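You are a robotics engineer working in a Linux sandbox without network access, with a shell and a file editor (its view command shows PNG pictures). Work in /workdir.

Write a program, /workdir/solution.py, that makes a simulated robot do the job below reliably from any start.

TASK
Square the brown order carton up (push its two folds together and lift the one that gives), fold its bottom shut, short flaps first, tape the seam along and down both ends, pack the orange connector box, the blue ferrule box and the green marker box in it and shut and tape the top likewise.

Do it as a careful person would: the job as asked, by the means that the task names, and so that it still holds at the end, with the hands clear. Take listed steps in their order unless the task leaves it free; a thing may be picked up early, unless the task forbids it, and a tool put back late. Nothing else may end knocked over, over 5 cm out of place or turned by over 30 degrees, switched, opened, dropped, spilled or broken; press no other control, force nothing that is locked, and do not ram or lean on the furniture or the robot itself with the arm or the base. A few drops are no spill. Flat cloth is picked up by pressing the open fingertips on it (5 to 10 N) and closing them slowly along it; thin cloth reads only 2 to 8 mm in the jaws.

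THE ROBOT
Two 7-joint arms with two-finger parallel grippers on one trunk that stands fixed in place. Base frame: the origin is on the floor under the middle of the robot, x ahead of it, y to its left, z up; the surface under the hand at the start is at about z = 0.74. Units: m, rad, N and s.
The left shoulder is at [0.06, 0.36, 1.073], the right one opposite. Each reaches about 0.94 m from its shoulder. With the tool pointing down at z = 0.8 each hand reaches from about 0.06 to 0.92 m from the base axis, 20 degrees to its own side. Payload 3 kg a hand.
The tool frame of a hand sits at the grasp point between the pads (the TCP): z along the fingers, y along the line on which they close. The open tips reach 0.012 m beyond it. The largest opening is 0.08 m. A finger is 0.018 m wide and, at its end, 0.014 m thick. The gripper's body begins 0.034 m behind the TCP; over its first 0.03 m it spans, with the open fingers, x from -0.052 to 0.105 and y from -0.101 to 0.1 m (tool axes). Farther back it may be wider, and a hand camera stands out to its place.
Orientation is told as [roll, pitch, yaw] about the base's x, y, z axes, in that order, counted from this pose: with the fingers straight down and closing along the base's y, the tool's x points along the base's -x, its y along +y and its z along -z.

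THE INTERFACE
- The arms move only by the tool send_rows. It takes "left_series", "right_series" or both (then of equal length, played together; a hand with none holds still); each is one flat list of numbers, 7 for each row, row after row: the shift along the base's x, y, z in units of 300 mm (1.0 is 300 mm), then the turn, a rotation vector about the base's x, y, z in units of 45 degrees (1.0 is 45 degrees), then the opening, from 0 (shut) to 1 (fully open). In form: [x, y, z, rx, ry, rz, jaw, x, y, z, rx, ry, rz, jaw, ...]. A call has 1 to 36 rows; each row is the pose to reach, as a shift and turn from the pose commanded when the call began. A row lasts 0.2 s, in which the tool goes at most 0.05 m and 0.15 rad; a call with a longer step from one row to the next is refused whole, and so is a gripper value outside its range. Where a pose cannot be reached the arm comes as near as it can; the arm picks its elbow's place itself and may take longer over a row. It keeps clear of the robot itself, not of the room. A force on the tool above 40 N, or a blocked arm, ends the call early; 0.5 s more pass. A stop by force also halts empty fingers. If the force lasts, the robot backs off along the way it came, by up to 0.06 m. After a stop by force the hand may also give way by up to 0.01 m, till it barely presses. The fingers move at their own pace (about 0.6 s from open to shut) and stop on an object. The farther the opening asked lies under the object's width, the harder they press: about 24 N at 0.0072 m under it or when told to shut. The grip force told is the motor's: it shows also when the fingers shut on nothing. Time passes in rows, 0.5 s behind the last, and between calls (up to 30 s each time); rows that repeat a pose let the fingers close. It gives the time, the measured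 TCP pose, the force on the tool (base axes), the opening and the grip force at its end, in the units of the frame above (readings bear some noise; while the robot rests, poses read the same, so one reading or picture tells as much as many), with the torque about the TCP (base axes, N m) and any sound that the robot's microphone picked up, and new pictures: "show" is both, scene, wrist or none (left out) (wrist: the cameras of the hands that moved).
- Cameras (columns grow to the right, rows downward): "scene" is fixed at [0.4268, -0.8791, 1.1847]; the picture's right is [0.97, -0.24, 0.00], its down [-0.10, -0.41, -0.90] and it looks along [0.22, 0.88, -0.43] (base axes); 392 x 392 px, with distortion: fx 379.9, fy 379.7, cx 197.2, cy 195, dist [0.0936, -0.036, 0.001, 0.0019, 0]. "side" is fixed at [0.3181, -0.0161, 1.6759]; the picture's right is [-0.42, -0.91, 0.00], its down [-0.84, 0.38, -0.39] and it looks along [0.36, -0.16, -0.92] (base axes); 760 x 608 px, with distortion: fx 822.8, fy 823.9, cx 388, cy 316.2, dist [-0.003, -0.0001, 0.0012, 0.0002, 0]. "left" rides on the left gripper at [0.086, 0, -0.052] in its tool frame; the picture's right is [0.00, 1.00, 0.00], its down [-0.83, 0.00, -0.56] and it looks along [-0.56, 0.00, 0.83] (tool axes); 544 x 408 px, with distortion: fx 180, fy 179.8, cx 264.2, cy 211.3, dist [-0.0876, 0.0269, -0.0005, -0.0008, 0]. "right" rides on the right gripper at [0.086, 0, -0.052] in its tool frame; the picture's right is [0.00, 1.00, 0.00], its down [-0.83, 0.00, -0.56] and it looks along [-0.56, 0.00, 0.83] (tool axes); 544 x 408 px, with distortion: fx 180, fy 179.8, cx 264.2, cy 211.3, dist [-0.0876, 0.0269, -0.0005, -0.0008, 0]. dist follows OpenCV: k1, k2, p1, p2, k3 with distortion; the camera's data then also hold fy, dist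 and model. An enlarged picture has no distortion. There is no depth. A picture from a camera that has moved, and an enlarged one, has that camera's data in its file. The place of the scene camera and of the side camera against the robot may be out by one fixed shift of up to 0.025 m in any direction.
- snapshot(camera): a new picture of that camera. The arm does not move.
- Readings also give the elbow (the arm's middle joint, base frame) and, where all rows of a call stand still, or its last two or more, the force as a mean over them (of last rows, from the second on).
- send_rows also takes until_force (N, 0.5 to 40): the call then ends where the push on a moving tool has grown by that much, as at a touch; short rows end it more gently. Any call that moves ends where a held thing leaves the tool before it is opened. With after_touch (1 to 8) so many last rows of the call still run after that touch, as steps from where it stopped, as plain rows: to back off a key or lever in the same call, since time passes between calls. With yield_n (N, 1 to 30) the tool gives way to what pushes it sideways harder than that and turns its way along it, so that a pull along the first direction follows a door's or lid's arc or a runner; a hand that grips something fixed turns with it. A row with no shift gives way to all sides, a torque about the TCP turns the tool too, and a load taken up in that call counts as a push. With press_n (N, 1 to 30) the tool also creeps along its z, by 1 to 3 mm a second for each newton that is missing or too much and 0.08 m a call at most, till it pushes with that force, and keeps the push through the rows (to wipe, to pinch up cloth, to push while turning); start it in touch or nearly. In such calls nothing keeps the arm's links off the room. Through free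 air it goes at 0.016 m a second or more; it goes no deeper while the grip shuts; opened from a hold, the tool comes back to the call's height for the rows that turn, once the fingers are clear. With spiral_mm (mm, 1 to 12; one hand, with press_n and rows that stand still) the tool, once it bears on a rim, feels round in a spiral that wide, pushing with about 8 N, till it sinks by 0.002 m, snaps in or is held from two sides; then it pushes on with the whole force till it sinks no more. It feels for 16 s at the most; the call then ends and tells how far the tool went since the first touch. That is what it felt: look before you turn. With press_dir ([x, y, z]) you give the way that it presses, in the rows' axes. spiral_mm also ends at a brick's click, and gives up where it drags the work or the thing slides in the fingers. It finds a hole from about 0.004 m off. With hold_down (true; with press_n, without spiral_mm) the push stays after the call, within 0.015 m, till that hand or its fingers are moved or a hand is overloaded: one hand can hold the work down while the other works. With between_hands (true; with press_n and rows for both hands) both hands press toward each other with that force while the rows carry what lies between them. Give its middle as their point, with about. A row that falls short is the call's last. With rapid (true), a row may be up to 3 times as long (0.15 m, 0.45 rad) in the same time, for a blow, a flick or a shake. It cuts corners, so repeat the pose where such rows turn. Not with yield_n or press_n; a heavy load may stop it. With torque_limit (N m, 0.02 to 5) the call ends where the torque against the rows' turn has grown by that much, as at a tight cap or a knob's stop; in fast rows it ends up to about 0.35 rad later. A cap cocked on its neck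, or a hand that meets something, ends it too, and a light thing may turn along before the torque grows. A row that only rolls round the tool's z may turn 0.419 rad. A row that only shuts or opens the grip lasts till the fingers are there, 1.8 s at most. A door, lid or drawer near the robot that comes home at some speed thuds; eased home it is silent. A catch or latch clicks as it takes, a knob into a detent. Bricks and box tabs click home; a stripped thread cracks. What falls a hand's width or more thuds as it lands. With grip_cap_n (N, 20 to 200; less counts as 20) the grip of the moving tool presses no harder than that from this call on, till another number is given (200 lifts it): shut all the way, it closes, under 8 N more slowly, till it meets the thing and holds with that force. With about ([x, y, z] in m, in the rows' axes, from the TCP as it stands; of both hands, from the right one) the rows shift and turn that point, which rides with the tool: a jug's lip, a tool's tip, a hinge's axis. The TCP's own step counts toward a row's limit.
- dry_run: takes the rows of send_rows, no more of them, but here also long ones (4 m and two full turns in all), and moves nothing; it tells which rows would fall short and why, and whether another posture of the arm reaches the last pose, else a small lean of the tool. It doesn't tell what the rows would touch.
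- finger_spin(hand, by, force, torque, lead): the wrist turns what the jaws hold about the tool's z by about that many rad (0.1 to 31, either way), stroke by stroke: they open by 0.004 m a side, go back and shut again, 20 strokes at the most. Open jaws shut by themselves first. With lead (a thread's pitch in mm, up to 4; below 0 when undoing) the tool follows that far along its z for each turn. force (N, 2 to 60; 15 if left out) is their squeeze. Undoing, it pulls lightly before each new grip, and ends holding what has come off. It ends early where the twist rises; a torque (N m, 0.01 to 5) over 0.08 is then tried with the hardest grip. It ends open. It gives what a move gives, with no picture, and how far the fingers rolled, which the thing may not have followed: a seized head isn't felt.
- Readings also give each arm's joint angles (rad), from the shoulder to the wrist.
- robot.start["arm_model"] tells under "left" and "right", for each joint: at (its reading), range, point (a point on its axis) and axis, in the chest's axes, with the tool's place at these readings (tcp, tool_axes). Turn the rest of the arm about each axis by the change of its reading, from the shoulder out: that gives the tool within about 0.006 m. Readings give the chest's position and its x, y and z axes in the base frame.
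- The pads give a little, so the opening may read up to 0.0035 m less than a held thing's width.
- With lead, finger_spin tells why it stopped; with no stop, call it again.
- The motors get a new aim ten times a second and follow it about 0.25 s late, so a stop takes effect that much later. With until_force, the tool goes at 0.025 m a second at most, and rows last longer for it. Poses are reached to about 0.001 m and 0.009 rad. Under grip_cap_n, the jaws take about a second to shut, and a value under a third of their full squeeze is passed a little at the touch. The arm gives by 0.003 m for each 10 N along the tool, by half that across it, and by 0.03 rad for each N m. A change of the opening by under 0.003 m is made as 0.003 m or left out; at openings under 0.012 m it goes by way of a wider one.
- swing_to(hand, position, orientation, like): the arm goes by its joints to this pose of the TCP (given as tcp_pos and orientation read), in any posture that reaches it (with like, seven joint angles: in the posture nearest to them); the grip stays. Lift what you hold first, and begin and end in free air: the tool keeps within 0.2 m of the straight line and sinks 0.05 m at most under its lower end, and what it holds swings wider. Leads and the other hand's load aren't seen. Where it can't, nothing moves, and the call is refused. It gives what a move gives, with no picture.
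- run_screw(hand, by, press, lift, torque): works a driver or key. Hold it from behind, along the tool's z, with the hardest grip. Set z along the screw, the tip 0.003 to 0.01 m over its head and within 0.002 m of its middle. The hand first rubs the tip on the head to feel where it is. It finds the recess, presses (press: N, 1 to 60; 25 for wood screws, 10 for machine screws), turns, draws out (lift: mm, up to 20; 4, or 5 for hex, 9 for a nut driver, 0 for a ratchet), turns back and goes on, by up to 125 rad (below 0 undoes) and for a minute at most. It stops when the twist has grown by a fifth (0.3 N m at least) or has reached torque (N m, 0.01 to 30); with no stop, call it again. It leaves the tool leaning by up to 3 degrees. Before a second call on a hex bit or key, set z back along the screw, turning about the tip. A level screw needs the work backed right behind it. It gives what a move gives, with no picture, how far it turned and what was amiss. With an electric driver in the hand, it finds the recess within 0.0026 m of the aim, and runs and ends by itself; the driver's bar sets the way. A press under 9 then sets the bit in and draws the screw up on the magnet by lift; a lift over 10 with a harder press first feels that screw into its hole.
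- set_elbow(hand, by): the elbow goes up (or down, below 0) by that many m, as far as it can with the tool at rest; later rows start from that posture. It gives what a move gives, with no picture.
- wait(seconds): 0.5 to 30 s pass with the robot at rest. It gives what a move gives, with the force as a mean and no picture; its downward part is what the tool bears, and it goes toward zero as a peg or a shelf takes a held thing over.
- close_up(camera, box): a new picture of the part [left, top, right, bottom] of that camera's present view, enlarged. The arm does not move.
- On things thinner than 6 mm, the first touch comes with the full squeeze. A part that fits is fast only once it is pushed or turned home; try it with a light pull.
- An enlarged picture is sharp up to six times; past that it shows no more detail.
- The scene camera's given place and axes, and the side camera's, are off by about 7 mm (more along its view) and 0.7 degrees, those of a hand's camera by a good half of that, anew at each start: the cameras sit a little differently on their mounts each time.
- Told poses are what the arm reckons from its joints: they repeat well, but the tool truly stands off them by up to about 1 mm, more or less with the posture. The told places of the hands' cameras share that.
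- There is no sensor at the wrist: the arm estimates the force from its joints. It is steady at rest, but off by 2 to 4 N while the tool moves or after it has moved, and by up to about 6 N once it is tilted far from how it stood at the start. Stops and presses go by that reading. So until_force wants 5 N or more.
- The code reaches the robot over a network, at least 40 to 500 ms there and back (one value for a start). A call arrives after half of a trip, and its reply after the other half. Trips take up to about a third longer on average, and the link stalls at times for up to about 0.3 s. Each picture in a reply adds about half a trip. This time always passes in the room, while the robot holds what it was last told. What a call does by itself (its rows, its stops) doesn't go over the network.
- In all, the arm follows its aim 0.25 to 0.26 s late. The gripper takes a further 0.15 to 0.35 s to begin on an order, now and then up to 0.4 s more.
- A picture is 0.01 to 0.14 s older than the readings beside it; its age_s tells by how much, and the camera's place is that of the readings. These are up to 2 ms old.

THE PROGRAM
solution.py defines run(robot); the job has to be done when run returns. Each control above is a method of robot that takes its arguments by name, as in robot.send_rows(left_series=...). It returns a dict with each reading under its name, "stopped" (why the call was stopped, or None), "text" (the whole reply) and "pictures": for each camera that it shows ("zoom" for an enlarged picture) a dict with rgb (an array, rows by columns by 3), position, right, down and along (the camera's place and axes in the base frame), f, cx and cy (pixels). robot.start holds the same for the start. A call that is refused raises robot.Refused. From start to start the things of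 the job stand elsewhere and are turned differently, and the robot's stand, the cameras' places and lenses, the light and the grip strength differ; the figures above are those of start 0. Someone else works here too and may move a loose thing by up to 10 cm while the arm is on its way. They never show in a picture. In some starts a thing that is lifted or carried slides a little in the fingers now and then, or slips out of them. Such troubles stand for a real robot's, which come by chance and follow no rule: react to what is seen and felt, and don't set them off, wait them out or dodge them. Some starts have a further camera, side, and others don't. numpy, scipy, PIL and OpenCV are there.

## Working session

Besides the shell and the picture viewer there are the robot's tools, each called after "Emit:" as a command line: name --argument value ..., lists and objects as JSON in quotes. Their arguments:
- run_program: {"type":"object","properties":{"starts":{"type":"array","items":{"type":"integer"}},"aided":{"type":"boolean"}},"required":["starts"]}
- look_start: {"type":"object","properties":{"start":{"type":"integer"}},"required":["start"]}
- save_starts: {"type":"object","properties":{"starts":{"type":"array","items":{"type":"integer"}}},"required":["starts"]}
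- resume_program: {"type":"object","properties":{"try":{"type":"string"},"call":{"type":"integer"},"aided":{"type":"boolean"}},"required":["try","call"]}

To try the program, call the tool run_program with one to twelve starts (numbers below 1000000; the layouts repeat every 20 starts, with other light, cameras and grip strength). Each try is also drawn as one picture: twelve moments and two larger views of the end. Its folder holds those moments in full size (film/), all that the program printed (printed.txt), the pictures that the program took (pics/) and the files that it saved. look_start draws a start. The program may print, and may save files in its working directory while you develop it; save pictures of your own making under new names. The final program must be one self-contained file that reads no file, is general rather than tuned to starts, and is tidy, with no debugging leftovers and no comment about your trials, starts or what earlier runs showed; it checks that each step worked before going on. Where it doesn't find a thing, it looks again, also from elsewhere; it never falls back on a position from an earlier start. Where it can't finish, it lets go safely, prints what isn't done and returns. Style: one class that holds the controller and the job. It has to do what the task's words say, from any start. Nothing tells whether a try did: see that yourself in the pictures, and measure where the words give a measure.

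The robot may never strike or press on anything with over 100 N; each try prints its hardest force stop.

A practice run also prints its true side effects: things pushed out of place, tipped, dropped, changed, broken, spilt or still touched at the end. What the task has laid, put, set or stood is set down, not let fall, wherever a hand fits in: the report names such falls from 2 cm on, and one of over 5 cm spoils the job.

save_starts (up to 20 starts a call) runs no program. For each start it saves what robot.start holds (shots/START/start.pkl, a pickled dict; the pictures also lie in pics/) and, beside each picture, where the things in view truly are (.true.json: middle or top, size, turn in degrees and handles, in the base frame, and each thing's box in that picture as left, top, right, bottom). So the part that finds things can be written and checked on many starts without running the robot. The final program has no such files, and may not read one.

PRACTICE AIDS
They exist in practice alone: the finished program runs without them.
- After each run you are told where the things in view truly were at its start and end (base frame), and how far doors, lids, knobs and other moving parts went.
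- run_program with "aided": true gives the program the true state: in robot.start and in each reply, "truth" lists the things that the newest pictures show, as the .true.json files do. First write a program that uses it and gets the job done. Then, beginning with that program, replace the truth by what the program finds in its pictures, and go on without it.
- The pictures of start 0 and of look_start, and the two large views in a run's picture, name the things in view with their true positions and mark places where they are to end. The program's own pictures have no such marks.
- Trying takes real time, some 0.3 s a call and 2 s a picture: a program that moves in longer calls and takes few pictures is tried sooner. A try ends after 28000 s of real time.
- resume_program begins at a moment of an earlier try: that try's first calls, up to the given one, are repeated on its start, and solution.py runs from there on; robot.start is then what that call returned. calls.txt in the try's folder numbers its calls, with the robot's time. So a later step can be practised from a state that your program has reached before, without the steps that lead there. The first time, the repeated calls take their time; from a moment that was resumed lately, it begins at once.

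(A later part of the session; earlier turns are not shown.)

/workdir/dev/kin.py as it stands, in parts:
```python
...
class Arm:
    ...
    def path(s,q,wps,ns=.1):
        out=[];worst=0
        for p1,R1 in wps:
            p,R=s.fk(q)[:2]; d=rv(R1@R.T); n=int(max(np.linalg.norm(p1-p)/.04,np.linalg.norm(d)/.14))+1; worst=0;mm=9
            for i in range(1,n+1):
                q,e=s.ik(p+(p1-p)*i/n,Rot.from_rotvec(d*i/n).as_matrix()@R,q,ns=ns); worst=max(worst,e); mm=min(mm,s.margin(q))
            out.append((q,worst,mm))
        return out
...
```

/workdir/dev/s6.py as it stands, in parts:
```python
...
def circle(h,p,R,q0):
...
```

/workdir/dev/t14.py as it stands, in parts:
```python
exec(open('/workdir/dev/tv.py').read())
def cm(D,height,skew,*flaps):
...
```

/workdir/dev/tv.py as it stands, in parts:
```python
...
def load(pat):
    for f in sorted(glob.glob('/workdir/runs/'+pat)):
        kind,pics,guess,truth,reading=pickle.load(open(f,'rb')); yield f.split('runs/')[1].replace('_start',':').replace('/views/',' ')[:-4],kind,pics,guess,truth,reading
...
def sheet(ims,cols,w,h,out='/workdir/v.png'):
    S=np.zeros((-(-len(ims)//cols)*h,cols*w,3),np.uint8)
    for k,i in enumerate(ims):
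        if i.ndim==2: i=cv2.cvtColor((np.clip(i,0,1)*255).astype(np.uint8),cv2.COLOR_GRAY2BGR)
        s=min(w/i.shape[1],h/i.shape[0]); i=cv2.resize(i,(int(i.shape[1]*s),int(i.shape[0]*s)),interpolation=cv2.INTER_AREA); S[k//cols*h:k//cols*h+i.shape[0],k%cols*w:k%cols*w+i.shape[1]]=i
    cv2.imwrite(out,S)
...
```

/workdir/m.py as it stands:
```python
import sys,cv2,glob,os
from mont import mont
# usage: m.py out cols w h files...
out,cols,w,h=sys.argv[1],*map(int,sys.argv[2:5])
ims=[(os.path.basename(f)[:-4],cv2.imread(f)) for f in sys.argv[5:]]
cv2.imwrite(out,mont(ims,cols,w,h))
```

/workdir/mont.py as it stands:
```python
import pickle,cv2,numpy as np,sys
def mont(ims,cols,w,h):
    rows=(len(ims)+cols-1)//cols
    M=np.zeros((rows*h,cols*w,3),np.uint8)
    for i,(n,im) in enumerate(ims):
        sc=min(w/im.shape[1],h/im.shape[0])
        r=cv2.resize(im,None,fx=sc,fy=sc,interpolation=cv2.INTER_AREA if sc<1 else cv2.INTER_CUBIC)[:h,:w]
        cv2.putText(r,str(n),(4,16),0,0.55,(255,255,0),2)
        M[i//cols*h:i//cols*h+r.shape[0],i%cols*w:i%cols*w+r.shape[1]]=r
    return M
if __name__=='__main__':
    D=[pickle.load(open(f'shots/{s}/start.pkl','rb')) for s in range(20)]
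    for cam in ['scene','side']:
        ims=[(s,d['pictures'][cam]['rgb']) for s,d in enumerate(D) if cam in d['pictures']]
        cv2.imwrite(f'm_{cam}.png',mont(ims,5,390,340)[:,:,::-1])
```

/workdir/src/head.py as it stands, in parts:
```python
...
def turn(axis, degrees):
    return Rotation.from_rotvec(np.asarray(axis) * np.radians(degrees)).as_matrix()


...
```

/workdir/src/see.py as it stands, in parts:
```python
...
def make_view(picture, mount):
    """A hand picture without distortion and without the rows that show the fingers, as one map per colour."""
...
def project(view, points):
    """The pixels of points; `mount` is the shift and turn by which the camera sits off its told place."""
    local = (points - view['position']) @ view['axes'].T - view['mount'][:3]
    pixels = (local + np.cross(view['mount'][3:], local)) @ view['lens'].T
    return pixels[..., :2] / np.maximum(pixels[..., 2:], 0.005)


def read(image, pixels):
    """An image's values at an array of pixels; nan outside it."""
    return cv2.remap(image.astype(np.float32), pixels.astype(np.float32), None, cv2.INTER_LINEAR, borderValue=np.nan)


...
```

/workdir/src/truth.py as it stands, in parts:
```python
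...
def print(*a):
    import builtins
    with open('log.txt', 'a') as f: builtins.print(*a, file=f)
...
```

```bash
cd /workdir; cat src/see.py src/look.py
```

```text
# -------------------------------------------------------------------- shape models
# A model is a list of convex parts, each a colour and its corner points, drawn in that order.

def block(low, high):
    return np.array(list(product(*zip(low, high))), float)


def disc(centre, radius, half_height):
    return np.array([centre + along(angle) * radius + Z * height
                     for angle in range(0, 360, 15) for height in (-half_height, half_height)])


def placed(parts, x, y, heading, rise=0.0):
    return [(colour, points @ turn(Z, heading).T + (x, y, TABLE + rise)) for colour, points in parts]


def on_table(pose):
    """x, y and heading as a point on the table and a heading."""
    return np.array([pose[0], pose[1], TABLE]), pose[2]


def box_model(name, size):
    return [(name, block(np.multiply(size, (-0.5, -0.5, 0)), np.multiply(size, (0.5, 0.5, 1))))]


def flat_model():
    """The flat carton; the fold that gives lies along +x and a little off the table."""
    length, width = FLAT_HALF
    return [('card', np.vstack([block((-length + 0.001, -width, 0.003), (-length + 0.001, width, 0.005)),
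                                block((SLOT, -width, 0.006), (length, width, 0.0125))]))]


def sleeve_model(angle):
    """The carton lying on a long wall, with its end walls at an angle to the table."""
    wall = turn(Y, -angle) @ X * HALF_SHORT
    floor = block((-EDGE, -FLAT_HALF[1], wall[2] + 0.003), (EDGE, FLAT_HALF[1], wall[2] + 0.003))
    return [('card', np.vstack([floor - wall, floor + wall]))]


def carton_model(height, skew, *flaps):
    """The standing carton; its upper flaps (far, left, near, right) are folded in by the given angles."""
    long, short = X * HALF_LONG, along(90 + skew) * (HALF_SHORT + 0.001)
    rim = np.array([long - short, long + short, short - long, -long - short]) + Z * (height - BOARD)
    parts = [('card', np.vstack([rim, rim * (1, 1, 0)]))]
    for side, angle in enumerate(flaps):
        ends = rim[[side, (side + 1) % 4]] - Z * (BOARD, 0)[side % 2]
        crease = (ends[1] - ends[0]) / np.linalg.norm(ends[1] - ends[0])
        hinge = ends + np.outer((0.005, -0.005), crease)
        parts.append(('card', np.vstack([on_flap(hinge, np.cross(Z, crease), angle, radius, gap)
                                         for radius in (0, FLAP) for gap in (-0.001, 0.001)])))
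    return parts


def gun_model(side=1):
    """Handle, roll and hub of the gun on the table; with side -1 it lies on its other face."""
    parts = [('blue', block((-0.154, -0.028, -0.014), (-0.026, -0.006, 0.014))),
             ('orange', disc(ROLL, 0.0515, 0.024)), ('blue', disc(ROLL + Z * 0.025, 0.0365, 0.002))]
    return [(colour, points * (1, side, 1) + Z * GUN_HALF_WIDTH) for colour, points in parts]


# -------------------------------------------------------------------- fitting models to pictures

def make_view(picture, mount):
    """A hand picture without distortion and without the rows that show the fingers, as one map per colour."""
    def above(values, level, width):
        return np.clip(0.5 + (values - level) / width, 0, 1)

    lens = np.array([[picture['f'], 0, picture['cx']], [0, picture['fy'], picture['cy']], [0, 0, 1]])
    white = np.median(picture['rgb'][-24:, 200:-200], axis=(0, 1))    # the gripper's body
    rgb = cv2.undistort(picture['rgb'], lens, np.array(picture['dist'], float)) * (white[1] / white)
    red, green, blue = np.log(rgb[:int(picture['cy'] + 0.22 * picture['f'])] + 8).astype(np.float32).transpose(2, 0, 1)
    warmth = red - blue
    maps = {'orange': above(warmth, 0.85, 0.3), 'blue': above(-warmth, 0.3, 0.3),
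            'green': above(green - np.maximum(red, blue), 0.15, 0.15)}
    maps['card'] = above(warmth, 0.3, 0.3) - above(warmth, 1.2, 0.3) / 2
    label = above(blue - np.percentile(blue, 30), 0.45, 0.3) * above(-warmth, -0.35, 0.2)
    for name in BOXES:
        own = maps[name.split()[0]]
        whole = np.minimum(own + label * cv2.dilate(own, np.ones((25, 25))), 1)
        maps[name] = cv2.morphologyEx(whole, cv2.MORPH_CLOSE, np.ones((5, 5)))
    return dict(maps, warmth=warmth, light=green, lens=lens, mount=mount, position=np.array(picture['position']),
                axes=np.array([picture[key] for key in ('right', 'down', 'along')]))


def project(view, points):
    """The pixels of points; `mount` is the shift and turn by which the camera sits off its told place."""
    local = (points - view['position']) @ view['axes'].T - view['mount'][:3]
    pixels = (local + np.cross(view['mount'][3:], local)) @ view['lens'].T
    return pixels[..., :2] / np.maximum(pixels[..., 2:], 0.005)


def read(image, pixels):
    """An image's values at an array of pixels; nan outside it."""
    return cv2.remap(image.astype(np.float32), pixels.astype(np.float32), None, cv2.INTER_LINEAR, borderValue=np.nan)


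def sample(views, colour, points):
    """The mean of a map at an array of points in space, over the views that show them; nan where none does."""
    values = np.array([read(view[colour], project(view, points)) for view in views])
    count = np.isfinite(values).sum(0)
    return np.nansum(values, 0) / np.where(count, count, np.nan)


def draw(view, parts):
    """One mask for each colour of a model."""
    masks = {colour: np.zeros(view['light'].shape, np.uint8) for colour, _ in parts}
    for colour, points in parts:
        outline = cv2.convexHull(np.round(project(view, points) * 16).astype(np.int32))
        for other, mask in masks.items():
            cv2.fillConvexPoly(mask, outline, int(other == colour), shift=4)
    return masks


def match_outline(view, parts, reach):
    """Pairs points on a model's outlines with edges of their colour that lie within reach (pixels).

    Returns how many points are in view, and a function that tells how far a changed model misses the edges.
    """
    masks, offsets = draw(view, parts), np.arange(-reach - 2, reach + 3)
    pairs, in_view = [], 0
    for number, (colour, corners) in enumerate(parts):
        pixels = project(view, corners)
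        ring = cv2.convexHull(pixels.astype(np.float32), returnPoints=False)[:, 0]
        sides = pixels[np.roll(ring, -1)] - pixels[ring]
        lengths = np.linalg.norm(sides, axis=1) + 1e-9
        counts = np.clip(lengths / 3, 1, 150).astype(int)
        part = np.concatenate([(np.arange(count) + 0.5) / count for count in counts])[:, None]
        start, end = (np.eye(len(corners))[np.repeat(ends, counts)] for ends in (ring, np.roll(ring, -1)))
        blends, normals = start + (end - start) * part, np.repeat(sides[:, ::-1] * (1, -1) / lengths[:, None], counts, 0)
        spots = project(view, blends @ corners)
        lines = spots[:, None] + normals[:, None] * offsets[:, None]
        drawn, seen = read(masks[colour], lines), read(view[colour], lines)
        visible = drawn[:, reach] - drawn[:, reach + 4] > 0.7
        drops, middles = np.nan_to_num(seen[:, :-4] - seen[:, 4:]).clip(0), offsets[2:-2]
        best = middles[(drops * (1 - 0.4 * (middles / reach) ** 2)).argmax(1)]
        drops *= abs(middles - best[:, None]) <= 3
        good = visible & (drops.max(1) > 0.55)
        edges = (spots[good] * normals[good]).sum(1) + drops[good] @ middles / drops[good].sum(1)
        pairs.append((number, blends[good], normals[good], edges))
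        in_view += visible.sum()
    return in_view, lambda view, parts: np.concatenate([
        (project(view, blends @ parts[number][1]) * normals).sum(1) - edges for number, blends, normals, edges in pairs])


def adjust(scene, start, spreads, reaches):
    """Changes the numbers that make a scene, a list of views with their models, till the outlines match.

    The spreads tell how far each number may be expected to be off. Returns the numbers, and the share
    of the outlines that then lies on edges.
    """
    def miss(numbers):
        return np.concatenate([match(*seen) for match, seen in zip(matches, scene(*numbers))])

    numbers, spreads = np.array(start, float), np.array(spreads)
    for reach in reaches:
        in_view, matches = zip(*(match_outline(*seen, reach) for seen in scene(*numbers)))
        misses = miss(numbers)
        slopes = np.array([miss(numbers + step) - misses for step in np.diag(spreads) / 100]) * 100
        weighted = slopes * 0.1 / (1 + (misses * 4 / reach) ** 2)
        numbers -= spreads * np.linalg.solve(weighted @ slopes.T + np.eye(len(spreads)),
                                             weighted @ misses + (numbers - start) / spreads)
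    return numbers, np.sum(abs(miss(numbers)) < 2.5) / max(sum(in_view), 20)


def fit(views, model, start, spreads, reaches=(24, 24, 16, 12, 8, 6, 5, 5)):
    return adjust(lambda *numbers: product(views, [model(*numbers)]), start, spreads, reaches)


def search(views, parts, around, reach):
    """The place and heading, within reach of a point, at which a model's plan covers its colours best."""
    cell, top = 0.004, TABLE + max(points[:, 2].max() for _, points in parts)
    half = int(max(np.linalg.norm(points[:, :2], axis=1).max() for _, points in parts) / cell) + 1
    offsets = np.arange(-int(reach / cell) - half, int(reach / cell) + half + 1) * cell
    grid = np.dstack(np.broadcast_arrays(around[0] + offsets, around[1] + offsets[:, None], top))
    plans = {colour: np.nan_to_num(2 * sample(views, colour, grid) - 1, nan=-0.3).astype(np.float32) for colour, _ in parts}
    above = dict(light=np.zeros((2 * half + 1,) * 2), position=-Z * 100, axes=np.eye(3), mount=np.zeros(6),
                 lens=np.array([[100 / cell, 0, half], [0, 100 / cell, half], [0, 0, 1]]))
    found = []
    for heading in range(-180, 180, 4):
        score = sum(cv2.matchTemplate(plans[colour], mask.astype(np.float32), cv2.TM_CCORR)
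                    for colour, mask in draw(above, placed(parts, 0, 0, heading)).items())
        row, column = np.unravel_index(score.argmax(), score.shape)
        found.append((score.max(), *grid[row + half, column + half, :2], heading))
    return max(found)[1:]


def locate(views, parts, around, reach):
    """Finds a rigid thing on the table: its x, y and heading, and how well it fits as far as it is in view."""
    pose, match = fit(views, partial(placed, parts), search(views, parts, around, reach), SPREADS, (10, 8, 6, 5, 5))
    middles = np.array([[corners.mean(0) for _, corners in placed(parts, *pose)]])
    return pose, match * np.isfinite(sample(views, 'light', middles)).mean()


def locate_flat(views, around, reach):
    """Finds the flat carton; the dark slots between its flaps tell which way round it lies."""
    def darkness(heading):
        lines = np.array([[(SLOT + off, side * out, 0.0125) for off in np.linspace(-0.012, 0.012, 13)]
                          for side in (1, -1) for out in np.linspace(0.065, 0.115, 6)])
        light = np.array([sample([view], 'light', placed([(None, lines)], x, y, heading)[0][1]) for view in views])
        depth = np.median(light, -1) - light.min(-1)
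        return np.nansum(depth) / max(np.isfinite(depth).sum(), 1)

    (x, y, heading), _ = locate(views, flat_model(), around, reach)
    heading = max(heading, heading + 180, key=darkness)
    return fit(views, partial(placed, flat_model()), (x, y, wrap(heading)), SPREADS, (6, 5, 5))

    # ---------------------------------------------------------------- looking

    def look(self, *hands):
        return [make_view(self.robot.snapshot(camera=hand)['pictures'][hand], self.mounts[hand]) for hand in hands]

    def overlook(self, centre, height, spread=0.17):
        """Brings the hands to either side above a place and returns their views of it."""
        self.move(*([to(centre + (-0.05, side * spread, height), leaning(X, 10), 1)] for side in (1, -1)))
        self.adopt_pose(HANDS)
        self.untwist(*HANDS)
        return self.look(*HANDS)

    def survey(self):
        """Finds the carton, the gun and the boxes and, from their known shapes, how the cameras sit."""
        def scene(*numbers):
            mounts, poses = np.reshape(numbers[:12], (2, 6)), np.reshape(numbers[12:], (-1, 3))
            parts = [part for model, pose in zip(models, poses) for part in placed(model, *pose)]
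            return [(dict(view, mount=mounts[index % 2]), parts) for index, view in enumerate(views)]

        models, views = [flat_model(), gun_model(), *(box_model(*box) for box in BOXES.items())], []
        for x, spread in ((0.47, 0.27), (0.58, 0.33), (0.38, 0.2)):
            views += self.overlook(np.array([x, -0.07, TABLE]), 0.36, spread)
            self.move([to(np.array([x + 0.03, spread - 0.07, 1.02]), upright(-90))],
                      [to(np.array([x + 0.03, -spread - 0.09, 1.06]), upright(90))])
            views += self.look(*HANDS)
            found = [locate_flat(views, (0.5, -0.1), 0.35), locate(views, models[1], RIGHT_SIDE, 0.3),
                     *(locate(views, model, LEFT_SIDE, 0.33) for model in models[2:])]
            if min(match for _, match in found) > 0.3:
                break
        else:
            raise RuntimeError('could not find the carton, the tape gun and all three boxes')
        numbers, _ = adjust(scene, np.concatenate([np.zeros(12), *(pose for pose, _ in found)]),
                            MOUNT_SPREADS * 2 + SPREADS * len(found), (10, 8, 6, 5, 5))
        self.mounts = dict(zip(HANDS, numbers[:12].reshape(2, 6)))
        (self.centre, self.heading), self.gun, *boxes = map(on_table, numbers[12:].reshape(-1, 3))
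        self.boxes = dict(zip(BOXES, boxes))

    def seek(self, hand, models, around):
        """Which of some models lies near a place, and how; looks again from higher up and from either side."""
        for place in (None, (-0.06, 0), (-0.06, 0.12), (-0.06, -0.12), (-0.2, 0)):
            if place:
                self.move(**{hand: [to(self.aim[hand][0] * (1, 1, 0) + Z * (TABLE + 0.34), jaw=1),
                                    to(np.clip(around + (*place, 0.34), *OUTLOOK[hand]), upright())]})
            views = self.look(hand)
            found = {key: locate(views, parts, around, 0.3 if place else 0.13) for key, parts in models.items()}
            best = max(found, key=lambda key: found[key][1])
            if found[best][1] > 0.5:
                return best, on_table(found[best][0])
        raise RuntimeError('lost sight of what the %s hand was to take' % hand)

    def find_box(self, name):
        """Finds a box, which may have tipped onto its side."""
        length, width, height = BOXES[name]
        models = {size: box_model(name, size) for size in ((length, width, height), (length, height, width))}
        self.sizes[name], self.boxes[name] = self.seek('left', models, self.boxes[name][0])

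    def box_between_fingers(self, name):
        centre, heading = self.boxes[name]
        (x, y, *_), match = fit(self.look('left'), partial(placed, box_model(name, self.sizes[name])),
                                (*centre[:2], heading, 0), (*SPREADS, 0.003))
        return match > 0.3 and np.hypot(x - centre[0], y - centre[1]) < 0.008

    def find_gun(self, hand):
        self.gun_side, self.gun = self.seek(hand, {side: gun_model(side) for side in (1, -1)}, self.gun[0])

    def handle_in_fingers(self):
        """How far the held gun's handle looks lifted and tipped in the right hand."""
        def handle(rise, tip, aside, swing):
            (colour, corners), *_ = gun_model()
            corners = (corners - Z * GUN_HALF_WIDTH - GUN_GRIP) @ (turn(Y, tip) @ turn(Z, swing)).T + (0, aside, rise)
            return [(colour, position + corners @ (rotation @ GUN_HOLD.T).T)]

        position, rotation = self.pose('right')
        return fit(self.look('right'), handle, np.zeros(4), (0.004, 8, 0.003, 2))[0][:2]

    def find_flat_carton(self):
        """Looks at the flat carton from both sides, from higher up if need be."""
        for height, reach in ((0.23, 0.13), (0.36, 0.35)):
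            self.move(*([to(self.centre + (0, side * 0.17, height), leaning(-side * Y, 15), 1)] for side in (1, -1)))
            self.adopt_pose(HANDS)
            self.untwist(*HANDS)
            pose, match = locate_flat(self.look(*HANDS), self.centre, reach)
            if match > 0.35:
                self.centre, self.heading = on_table(pose)
                return
        raise RuntimeError('lost sight of the flat carton')

    def fit_carton(self, views, model, guess, spreads):
        """Fits a model near the carton's last place, then farther off; returns its own numbers if it is there."""
        for off in product((0, -0.06, 0.06), (0, -0.06, 0.06), (0, -30, 30)):
            numbers, match = fit(views, lambda x, y, heading, *own: placed(model(*own), x, y, heading),
                                 (*np.add((*self.centre[:2], self.heading), off), *guess), SPREADS + spreads)
            if match > 0.65:
                self.centre, self.heading = on_table(numbers[:3])
                return numbers[3:]
        return None

    def find_carton(self, short, long, back=0.0):
        """Finds the standing carton and its flaps' angles, expected as given; returns the views."""
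        def misfit(side, angle):
            flaps = np.where(np.arange(4) == side, angle, self.flaps)
            parts = placed(carton_model(self.height, skew, *flaps), *self.centre[:2], self.heading)
            return sum(abs(draw(view, parts)['card'] - view['card']).sum() for view in views) + 8 * abs(angle - self.flaps[side])

        for rise, flaps in ((0.17, (short, long) * 2), (0.22, (short, long) * 2), (0.17, self.flaps)):
            views = self.overlook(self.centre - X * back, self.height + rise + 0.06 * (long < 90))
            found = self.fit_carton(views, partial(carton_model, self.height), (0, *flaps), (8, 3, 3, 3, 3))
            if found is not None:
                skew, self.flaps = found[0], found[1:]
                self.flaps = np.array([min((self.flaps[side], *range(-60, 91, 10)), key=partial(misfit, side)) for side in range(4)])
                return views
        raise RuntimeError('the carton is not as it should be')

    def near_half_taped(self, views):
        """Whether tape shows all along the seam's near half and down the near wall."""
        top, ahead, left = self.axes(self.height)
        line = np.array([*(top - ahead * place for place in np.linspace(0, EDGE - 0.01, 12)),
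                         *(top - ahead * EDGE - Z * drop for drop in np.linspace(0.012, LEG - 0.012, 4))])
        warmth = sample(views, 'warmth', line[:, None] + left * np.array([-0.009, 0.009, -0.05, 0.05])[:, None])
        return np.all(warmth[:, :2].min(1) - warmth[:, 2:].mean(1) > 0.12)

    def boxes_inside(self, views):
        """The boxes whose colour shows in the carton's opening."""
        opening = placed([('opening', block((-0.1, -0.07, self.height), (0.1, 0.07, self.height)))], *self.centre[:2], self.heading)
        return {name for name in BOXES
                if sum((draw(view, opening)['opening'] * view[name.split()[0]]).sum() for view in views) > 60}
```

```bash
cd /workdir; ls runs | tail -12; ls runs/049_start3 runs/049_start3/views runs/049_start3/film; cat dev/y3.py; cat dev/vv.py; cat vw; cat src/truth.py
```

```text
045_start5
046_start4
047_start4
048_start4
049_start0
049_start1
049_start14
049_start16
049_start19
049_start3
049_start6
049_start9
runs/049_start3:
calls.txt
film
film.png
log.txt
pics
printed.txt
rep
solution.py
views

runs/049_start3/film:
00_0s.png
01_12s.png
02_30s.png
03_43s.png
04_55s.png
05_77s.png
06_89s.png
07_112s.png
08_128s.png
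09_145s.png
10_177s.png
11_185s.png

runs/049_start3/views:
001_survey.pkl
002_survey.pkl
003_seek.pkl
004_box_between_fingers.pkl
005_seek.pkl
006_box_between_fingers.pkl
007_seek.pkl
008_box_between_fingers.pkl
009_find_flat_carton.pkl
010_find_flat_carton.pkl
011_square_up.pkl
012_find_carton.pkl
013_find_carton.pkl
014_find_carton.pkl
015_seek.pkl
016_seek.pkl
017_seek.pkl
018_seek.pkl
019_seek.pkl
020_seek.pkl

class _Drops(Dev):
    """Lets the gun go at chosen rows, to practise the recovery."""
    left = None
    def send(s, series, **kw):
        if s.left is None or 'right' not in series: return super().send(series, **kw)
        n = len(series['right']) // 7
        if s.left > n: s.left -= n; return super().send(series, **kw)
        k, s.left = s.left, None; m = min(n, k + 2)
        cut = {h: list(v[:7 * m]) for h, v in series.items()}
        for i in range(max(k - 2, 0), m): cut['right'][7 * i + 6] = 0.5
        try: super().send(cut, **kw)
        finally: s.adopt_pose(HANDS)
        raise InterruptedError('right hand')
    def run(s):
        rng = np.random.default_rng(int(os.getcwd().split('start')[-1].split('/')[0]) if 'start' in os.getcwd() else int(1e4 * s.reading['left_tcp_pos'][0]))
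        s.erect(); s.fold_bottom(); seam = s.on_seam
        for cycle in range(7):
            s.repeat(s.shift, 'shift', 6); s.move(right=[to(REST['right'])]); s.hold_flaps()
            s.repeat(partial(s.take_gun, 'right'), 'take')
            back = cycle % 3 == 2; row = int(rng.integers(3, 27) if back else rng.integers(8, 27))
            out = [to(s.aim['right'][0] + Z * 0.05, pace=BRISK), to(GUN_WAY), seam(0.05, 0.045, 115, aside=0.15), seam(0.02, 0.04, 112)]
            with s.minding_gun():
                if back:
                    s.move(right=out + [seam(0.14, 0.04, 120), seam(0.14, -LEG, 129)]); s.left = row
                    s.move([to(s.aim['left'][0] + Z * .1)], [seam(0.15, -LEG, 130, EASY), seam(0.15, 0.01, 105), seam(0.08, 0.02, 120, aside=0.17)]); s.put_gun_back()
                else:
                    s.left = row; s.move(right=out); s.move(right=[to()] * 8)
                print('no drop'); s.left = None
            t = s.truth['blue tape gun']; print('DROP', cycle, 'back' if back else 'out', row, '->', t['centre'], t['yaw'], t['tilt'], 'seen', s.gun_side); s.robot.snapshot(camera='scene')
            s.repeat(s.gun_is_home, 'home', 10); print('HOME', s.robot.i)
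            s.move(right=[to(REST['right'], upright())]); s.find_carton(90, 50)
def run(robot):
    d = _Drops(robot)
    try: d.run()
    except d.failures as e:
        print('FAILED', e)
        for c in ('scene', 'right'): d.note(robot.snapshot(camera=c))
        print(d.truth['blue tape gun'])
import sys,pickle,glob,numpy as np,cv2
# vv.py out cols scale file[:idx[:l,t,r,b]]...
out,cols,sc=sys.argv[1],int(sys.argv[2]),float(sys.argv[3]); ims=[]
for a in sys.argv[4:]:
    f,*o=a.split(':')
    for g in sorted(glob.glob(f)):
        P=pickle.load(open(g,'rb'))[1]
        for i,p in enumerate(P):
            if o and o[0] and int(o[0])!=i: continue
            im=p['rgb'][...,::-1]
            if len(o)>1: l,t,r,b=map(int,o[1].split(',')); im=im[t:b,l:r]
            im=cv2.resize(np.ascontiguousarray(im),None,fx=sc,fy=sc,interpolation=cv2.INTER_CUBIC if sc>1 else cv2.INTER_AREA)
            cv2.putText(im,g.split('start')[1].replace('/views/',' ')[:-4]+' %d'%i,(2,12),0,.42,(0,255,255),1); ims.append(im)
h,w=max(i.shape[0] for i in ims),max(i.shape[1] for i in ims); R=-(-len(ims)//cols); S=np.zeros((R*h,cols*w,3),np.uint8)
for k,i in enumerate(ims): S[k//cols*h:k//cols*h+i.shape[0],k%cols*w:k%cols*w+i.shape[1]]=i
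cv2.imwrite(out,S)
#!/bin/bash
# vw cols w h glob...
n=$(ls /workdir/runs | tail -1 | cut -d_ -f1); rm -f /workdir/v.png; c=$1;w=$2;h=$3; shift 3; python3 /workdir/m.py /workdir/v.png $c $w $h $(for d in /workdir/runs/${n}_start${S:-*}; do for g in "$@"; do ls $d/$g 2>/dev/null; done; done)


import os, sys, pickle, time
np.set_printoptions(precision=4, suppress=True, linewidth=170)
MOCK = '/mock/' in os.getcwd()
def print(*a):
    import builtins
    with open('log.txt', 'a') as f: builtins.print(*a, file=f)
def where():
    f = sys._getframe(2); out = []
    while f and len(out) < 2:
        n = f.f_code.co_name
        if n not in ('move', 'move_both', 'carry', 'send', 'run', '<listcomp>', '<genexpr>', 'repeat', 'reach', 'look'): out.append(n)
        f = f.f_back
    return '<'.join(out)
class Dev(CartonPacker):
    """Logging only."""
    def __init__(s, robot):
        s.truth = {}; s.k = 0; s.t0 = time.time(); os.makedirs('views', exist_ok=True)
        super().__init__(robot); s.note(robot.start)
    def note(s, r):
        for t in r.get('truth') or []: s.truth[t['name'].replace('brown order ', '')] = dict(t, n=s.robot.i)
        return r
    def send(s, series, **kw):
        aim = dict(s.aim); s.robot.label = where()
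        try: super().send(series, **kw)
        finally:
            r = s.note(s.reading); o = '#%d t%.0f %s' % (s.robot.i, r['t'], where())
            for h in series:
                e = (s.pose(h)[0] - aim[h][0]) * 1000
                o += ' |%s p%s' % (h[0], np.round(s.pose(h)[0], 3))
                if np.abs(e).max() > 1.2 and 'between_hands' not in kw: o += ' e%s' % np.round(e, 1)
                if np.abs(r[h + '_contact_force']).max() > 4.5: o += ' F%s' % np.round(r[h + '_contact_force'], 0)
                if r[h + '_grasp_force'] > 5: o += ' w%.1f g%.0f M%s' % (r[h + '_grip_width'] * 1000, r[h + '_grasp_force'], np.round(r[h + '_moment'], 1))
            print(o, *[l[:150] for l in r['text'].split('\n') if l.startswith('heard') or 'out of reach' in l], (r['stopped'] or '')[:110])
    def look(s, *hands):
        if MOCK: return [s.robot.snapshot(camera=h) for h in hands]
        pics = [s.note(s.robot.snapshot(camera=h))['pictures'][h] for h in hands]; s.k += 1; kind = where().replace('overlook<', '').split('<')[0]
        state = {k: getattr(s, k) for k in ('centre', 'heading', 'height', 'flaps', 'gun', 'boxes', 'sizes', 'mounts', 'gun_side')}
        pickle.dump((kind, pics, dict(state, hands=hands), s.truth, s.reading), open('views/%03d_%s.pkl' % (s.k, kind), 'wb'))
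        return [make_view(p, s.mounts[h]) for p, h in zip(pics, hands)]
    def off(s, name, pose, period=360):
        t = s.truth.get(name)
        if not t: return '%s %.0f' % (np.round(pose[0][:2], 3), pose[1])
        return 'err %s %.1f z%.3f tilt%.0f age%d' % (np.round((pose[0][:2] - t['centre'][:2]) * 1000, 1), wrap(pose[1] - t['yaw'], period), t['centre'][2], t['tilt'], s.robot.i - t['n'])
    def true_flat(s):
        t = s.truth['carton back wall']; p = np.array([*t['centre'][:2], TABLE]); a = t['axis']; yaw = np.degrees(np.arctan2(a[0], -a[1]))
        return p - along(yaw) * .08, yaw
    def flat_off(s):
        if 'carton back wall' not in s.truth: return '%s %.0f' % (np.round(s.centre[:2], 3), s.heading)
        c, h = s.true_flat(); return 'err %s %.1f' % (np.round((s.centre - c)[:2] * 1000, 1), wrap(s.heading - h))
    def survey(s):
        t = time.process_time(); super().survey()
        print('    V%d survey cpu%.1f flat' % (s.k, time.process_time() - t), s.flat_off(), 'gun', s.off('blue tape gun', s.gun), *(s.off(n, s.boxes[n], 180) for n in BOXES), *(np.round(m * 1000) for m in s.mounts.values()))
    def find_box(s, name):
        super().find_box(name); print('    V%d' % s.k, name, s.off(name, s.boxes[name], 180), s.sizes[name] if s.sizes[name] != BOXES[name] else '')
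    def box_between_fingers(s, name):
        r = super().box_between_fingers(name); print('    V%d between' % s.k, r, s.off(name, s.boxes[name], 180)); return r
    def find_gun(s, hand):
        super().find_gun(hand); print('    V%d gun side' % s.k, s.gun_side, np.round(s.gun[0][:2], 3), round(s.gun[1]), s.off('blue tape gun', s.gun))
    def handle_in_fingers(s):
        r = super().handle_in_fingers(); print('    V%d handle %.1f mm %.1f deg' % (s.k, r[0] * 1000, r[1])); return r
    def find_flat_carton(s):
        super().find_flat_carton(); print('    V%d flat' % s.k, np.round(s.centre[:2], 3), '%.1f' % s.heading, s.flat_off())
    def carton_off(s, g):
        o = '%s %.1f d%s %.1f' % (np.round(s.centre[:2], 3), s.heading, np.round((s.centre - g[0])[:2] * 1000), wrap(s.heading - g[1]))
        W = ['carton %s wall' % k for k in ('left', 'right')]
        if all(k in s.truth for k in W):
            l, r = (np.array(s.truth[k]['centre']) for k in W); h = np.degrees(np.arctan2(*(r - l)[1::-1]))
            o += ' err%s %.1f age%d' % (np.round((s.centre - (l + r) / 2)[:2] * 1000, 1), wrap(s.heading - h, 180), s.robot.i - min(s.truth[k]['n'] for k in W))
        return o
    def fit_carton(s, views, model, guess, spreads):
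        g = s.centre, s.heading; t = time.process_time(); r = super().fit_carton(views, model, guess, spreads)
        print('    V%d carton' % s.k, s.carton_off(g), None if r is None else np.round(r), 'cpu%.1f' % (time.process_time() - t)); return r
    def find_carton(s, *a, **kw):
        r = super().find_carton(*a, **kw)
        print('       flaps', np.round(s.flaps), ' '.join('%s=%.0f' % (''.join(w[0] if w != 'back' else 'k' for w in n.split()[1:]), t['now']) for n, t in sorted(s.truth.items()) if 'now' in t)); return r
    def near_half_taped(s, views):
        r = super().near_half_taped(views); print('    V%d taped' % s.k, r)
        if not MOCK: s.robot.snapshot(camera='scene')
        return r
    def boxes_inside(s, views):
        r = super().boxes_inside(views); print('    V%d inside' % s.k, r); return r
class Blind(Dev):
    """For the kinematic mock: believes its guesses."""
    def survey(s):
        global locate, locate_flat, adjust, fit, sample
        s.truth.setdefault('blue tape gun', dict(centre=[.55, -.52, .77], yaw=15, tilt=0, n=0))
        s.truth.setdefault('carton back wall', dict(centre=[.574, .005, .74], axis=[-.17, -.99, 0], n=0))
        c, h = s.true_flat(); poses = [(*c[:2], h), *((*s.truth[n]['centre'][:2], s.truth[n]['yaw']) for n in ('blue tape gun', *BOXES))]
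        W = int(os.environ.get('WORST', 0)); it = iter([(p, 0) for p in poses] * 2 * W + [(p, 1) for p in poses])
        locate = locate_flat = lambda *a: next(it); adjust = lambda scene, start, *a: (start, 1)
        super().survey()
        def locate(views, parts, around, reach):
            gun = parts[0][0] == 'blue'; s.miss = getattr(s, 'miss', 0) + 1
            if W and s.miss % 30 in range(1, 9): return (0, 0, 0), 0
            if gun: return (*s.gun[0][:2], s.gun[1]), 0.9 - 0.1 * ((parts[0][1][0, 1] > 0) != (getattr(s, 'flip', 0) > 0))
            return (*around[:2], s.boxes[parts[0][0]][1]), 1
        def locate_flat(views, around, reach): return (*s.centre[:2], s.heading), float(reach > .2 or not W)
        def fit(views, model, start, *a): return np.array(start, float), 1
    def find_carton(s, short, long, back=0.0):
        s.flaps = np.array((short, long) * 2)
        for rise in (0.17, 0.22)[:1 + int(os.environ.get('WORST', 0))]: v = s.overlook(s.centre - X * back, s.height + rise + 0.06 * (long < 90))
        return v
    def near_half_taped(s, views): return True
    def boxes_inside(s, views): return set(BOXES)
    def tape_down(s):
        super().tape_down()
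        if os.environ.get('DROP'):
            x, y, h, f = eval(os.environ['DROP']); s.fell = np.array([x, y, TABLE]), h; s.flip = f; s.robot.rb.r['right_grip_width'] = 0; raise InterruptedError('right hand')
    def find_gun(s, hand):
        if getattr(s, 'fell', None): s.gun, s.fell = s.fell, None
        super().find_gun(hand)
    def pass_gun(s):
        super().pass_gun(); s.flip = 0
def run(robot):
    (Blind if MOCK else Dev)(robot).run()
```

```bash
cd /workdir; python dev/vv.py v.png 3 0.9 'runs/049_start3/views/01[6-9]_seek.pkl' 'runs/049_start3/views/020_seek.pkl' ; python m.py v2.png 4 400 400 $(for s in 0 19 6 14 1 9 3 16; do ls runs/049_start$s/pics/*scene.png | tail -1; done)
```

```text
(no output)
```

View /workdir/v.png

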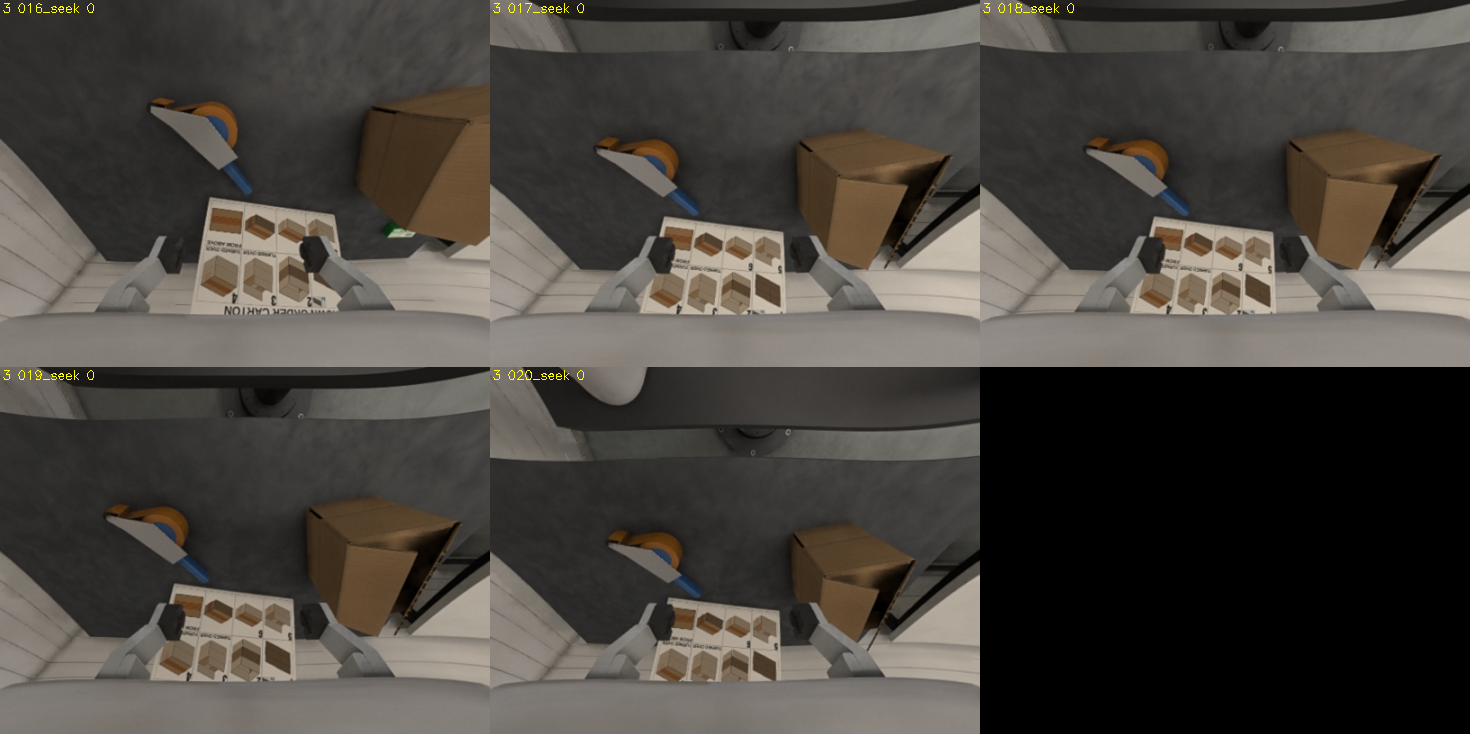

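View /workdir/v2.png

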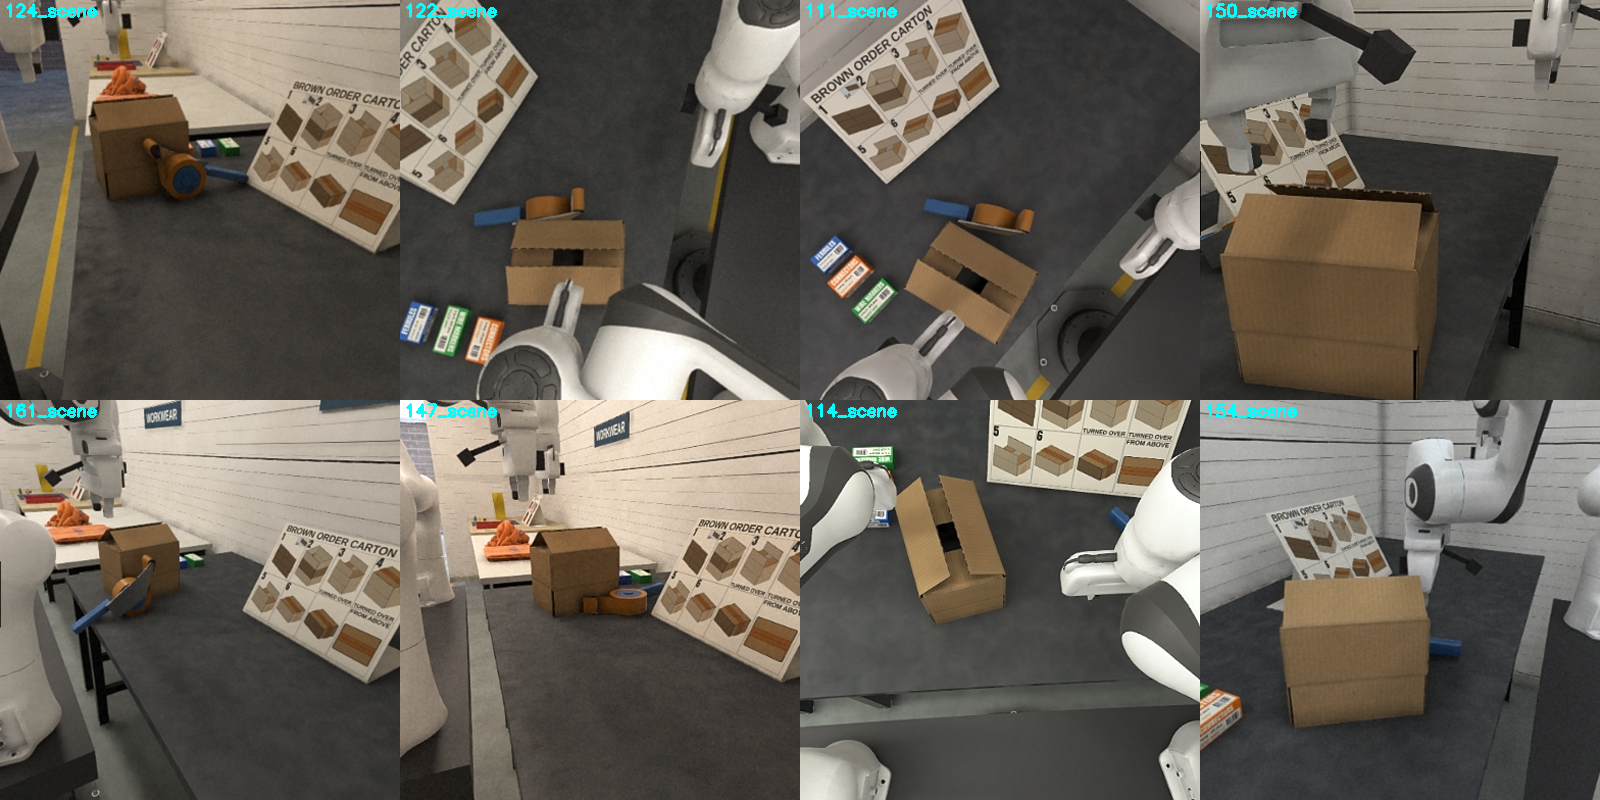

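```bash
cd /workdir; cat dev/tv.py; grep -h "DROP" runs/049_start*/log.txt | head -30; cat > /tmp/pl.py <<'E'
import sys,pickle,numpy as np,cv2
sys.path.insert(0,'/workdir')
exec(open('/workdir/src/head.py').read().split('class CartonPacker')[0]); exec(open('/workdir/src/see.py').read().split('    # ------------------------------------------------------------')[0] if False else '')
E
head -5 src/see.py; grep -n "^class\|^def " src/head.py src/ctrl.py | head -30
```

```text
import sys,glob,pickle,time,re
exec(open('/workdir/src/head.py').read()+open('/workdir/src/see.py').read())
np.set_printoptions(precision=1,suppress=True,linewidth=200)
def load(pat):
    for f in sorted(glob.glob('/workdir/runs/'+pat)):
        kind,pics,guess,truth,reading=pickle.load(open(f,'rb')); yield f.split('runs/')[1].replace('_start',':').replace('/views/',' ')[:-4],kind,pics,guess,truth,reading
def overlay(pics,views,parts,tag='',crop=True):
    out=[]
    for p,v in zip(pics,views):
        K=np.array([[p['f'],0,p['cx']],[0,p['fy'],p['cy']],[0,0,1]]); im=cv2.undistort(p['rgb'],K,np.array(p['dist'],float))[:v['light'].shape[0],:,::-1]
        im=cv2.resize(np.ascontiguousarray(im),None,fx=2,fy=2,interpolation=cv2.INTER_CUBIC)
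        for c,pts in parts: cv2.polylines(im,[cv2.convexHull(np.round((project(v,pts)*2+.5)*16).astype(np.int32))],True,(0,255,0),1,cv2.LINE_AA,4)
        if crop:
            P=np.clip(np.vstack([project(v,q) for _,q in parts])*2,0,im.shape[1::-1]); l,t=np.maximum(P.min(0)-25,0).astype(int); r,b=(P.max(0)+25).astype(int); im=np.ascontiguousarray(im[t:b,l:r])
        cv2.putText(im,tag,(2,12),0,.45,(0,255,255),1); out.append(im)
    return out
def sheet(ims,cols,w,h,out='/workdir/v.png'):
    S=np.zeros((-(-len(ims)//cols)*h,cols*w,3),np.uint8)
    for k,i in enumerate(ims):
        if i.ndim==2: i=cv2.cvtColor((np.clip(i,0,1)*255).astype(np.uint8),cv2.COLOR_GRAY2BGR)
        s=min(w/i.shape[1],h/i.shape[0]); i=cv2.resize(i,(int(i.shape[1]*s),int(i.shape[0]*s)),interpolation=cv2.INTER_AREA); S[k//cols*h:k//cols*h+i.shape[0],k%cols*w:k%cols*w+i.shape[1]]=i
    cv2.imwrite(out,S)
def tflat(T):
    t=T['carton back wall']; a=t['axis']; yaw=np.degrees(np.arctan2(a[0],-a[1])); return np.array([*(np.array(t['centre'])-along(yaw)*.08)[:2],yaw])
def tthing(T,n): return np.array([*T[n]['centre'][:2],T[n]['yaw']])
def err(p,t,period=360): return np.array([*(p[:2]-t[:2])*1000,wrap(p[2]-t[2],period)])
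SH={'bottom open':(0,0),'bottom folded':(95,43),'bottom shut':(90,90),'top open':(0,0),'top spread':(-44,-44),'top shorts in':(56,-44),'top folded':(90,41),'top shut':(90,90)}
def tcart(T,shape):
    l,r=(np.array(T['carton %s wall'%k]['centre']) for k in('left','right')); h=np.degrees(np.arctan2(*(r-l)[1::-1]))
    return np.array([*((l+r)/2)[:2],h if shape=='lying' else wrap(h-45,180)+45])
REF={k.split('start')[1]:v for k,v in pickle.load(open('/workdir/dev/ref.pkl','rb')).items()}
def views_of(kind,pics,E): return [make_view(p,E[6*h:6*h+6]) for p,h in zip(pics,[1] if kind in('gun','held','hover') else [0,1]*4)]
def sq(x): return ' '.join(str(x).split())
def evaluate(run,E):
    out={}
    for tag,kind,pics,guess,T,r in list(load(run+'/views/*'))[:24]:
        if kind in('all','held','hover','bottom shorts in'): continue
        V=views_of(kind,pics,E); g=(*guess[0][:2],guess[1])
        if kind in BOXES:
            if r['left_tcp_pos'][2]<.8: continue
            p,q=locate(V,box_model(kind,BOXES[kind]),guess[0],.12); t=tthing(T,kind); k='box'
        elif kind=='gun': p,q=locate(V,gun_model(),guess[0],.12); t=tthing(T,'blue tape gun'); k=kind
        elif kind=='flat': continue
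        elif kind=='lying': p,q=fit(V,lambda x,y,h,a: placed(sleeve_model(a),x,y,h),(*g,60),(*SPREADS,8)); t=tcart(T,kind); k=kind
        else:
            H=guess[2]; p,q=fit(V,lambda x,y,h,s: placed(carton_model(H,s,*SH[kind]*2),x,y,h),(*g,-10*(kind=='bottom open')),(*SPREADS,8)); t=tcart(T,kind); k='carton'
        out.setdefault(k,[]).append([*err(p,t,180),q*10])
    return sq(' '.join('%s %s'%(k,np.mean(v,0)) for k,v in out.items()))
DROP 0 out 16 -> [0.44, -0.146, 0.769] -14.0 0 seen 1
DROP 0 out 10 -> [0.489, -0.281, 0.769] -12.0 0 seen 1
DROP 0 out 18 -> [0.423, -0.624, 0.769] 14.0 0 seen 1
DROP 1 out 18 -> [0.478, -0.002, 0.767] 2.0 176 seen -1
DROP 0 out 16 -> [0.316, -0.114, 0.769] -38.0 0 seen 1


# -------------------------------------------------------------------- shape models
# A model is a list of convex parts, each a colour and its corner points, drawn in that order.

src/head.py:56:def turn(axis, degrees):
src/head.py:60:def rotvec(rotation):
src/head.py:64:def along(heading):
src/head.py:68:def wrap(angle, period=360):
src/head.py:72:def frame(z, x):
src/head.py:76:def upright(yaw=0):
src/head.py:81:def leaning(toward, lean, camera=-1, down=-Z):
src/head.py:87:def to(position=None, rotation=None, jaw=None, pace=FAST):
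src/head.py:92:def tip_at(point, rotation, camera=-1, pace=FAST):
src/head.py:97:def on_flap(hinge, inward, angle, radius, gap):
src/ctrl.py:3:class CartonPacker:
```

```bash
cd /workdir; cat > dev/t19.py <<'E'
exec(open('/workdir/dev/tv.py').read())
ims=[]
for tag,kind,pics,st,T,r in list(load('049_start3/views/01[67]_seek*'))+list(load('049_start16/views/*_seek*'))[-3:]:
    t=T['blue tape gun']; print(tag,t['centre'],t['yaw'],t['tilt'],st['hands'])
    p=pics[0]; v=make_view(p,st['mounts'][st['hands'][0]])
    K=v['lens']; im=cv2.undistort(p['rgb'],K,np.array(p['dist'],float))[...,::-1]
    for z in (0.029,):
        xs=np.arange(-.17,.18,.0005); ys=np.arange(.09,-.09,-.0005)
        G=np.dstack(np.broadcast_arrays(xs,-ys[:,None],z))   # wrong face: y mirrored
        W=G@turn(Z,t['yaw']).T+t['centre']
        o=cv2.remap(np.ascontiguousarray(im),project(v,W).astype(np.float32),None,cv2.INTER_CUBIC)
        o=np.clip(o*1.6,0,255).astype(np.uint8)
        for x in np.arange(-.16,.18,.02):
            c=int((x+.17)/.0005); cv2.line(o,(c,0),(c,8),(0,255,255)); cv2.putText(o,'%d'%round(x*1000),(c-10,20),0,.3,(0,255,255))
            for y in np.arange(-.08,.09,.02): cv2.circle(o,(c,int((.09-y)/.0005)),1,(0,0,255),-1)
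        ims.append(o)
sheet(ims[:4],2,700,360)
E
python dev/t19.py
```

```text
049:3 016_seek [0.483, -0.324, 0.767] -145.0 176 ('right',)
049:3 017_seek [0.483, -0.324, 0.767] -145.0 176 ('right',)
049:16 026_seek [0.48, -0.022, 0.767] 18.0 176 ('left',)
049:16 027_seek [0.48, -0.022, 0.767] 18.0 176 ('left',)
049:16 028_seek [0.48, -0.022, 0.767] 18.0 176 ('left',)
```

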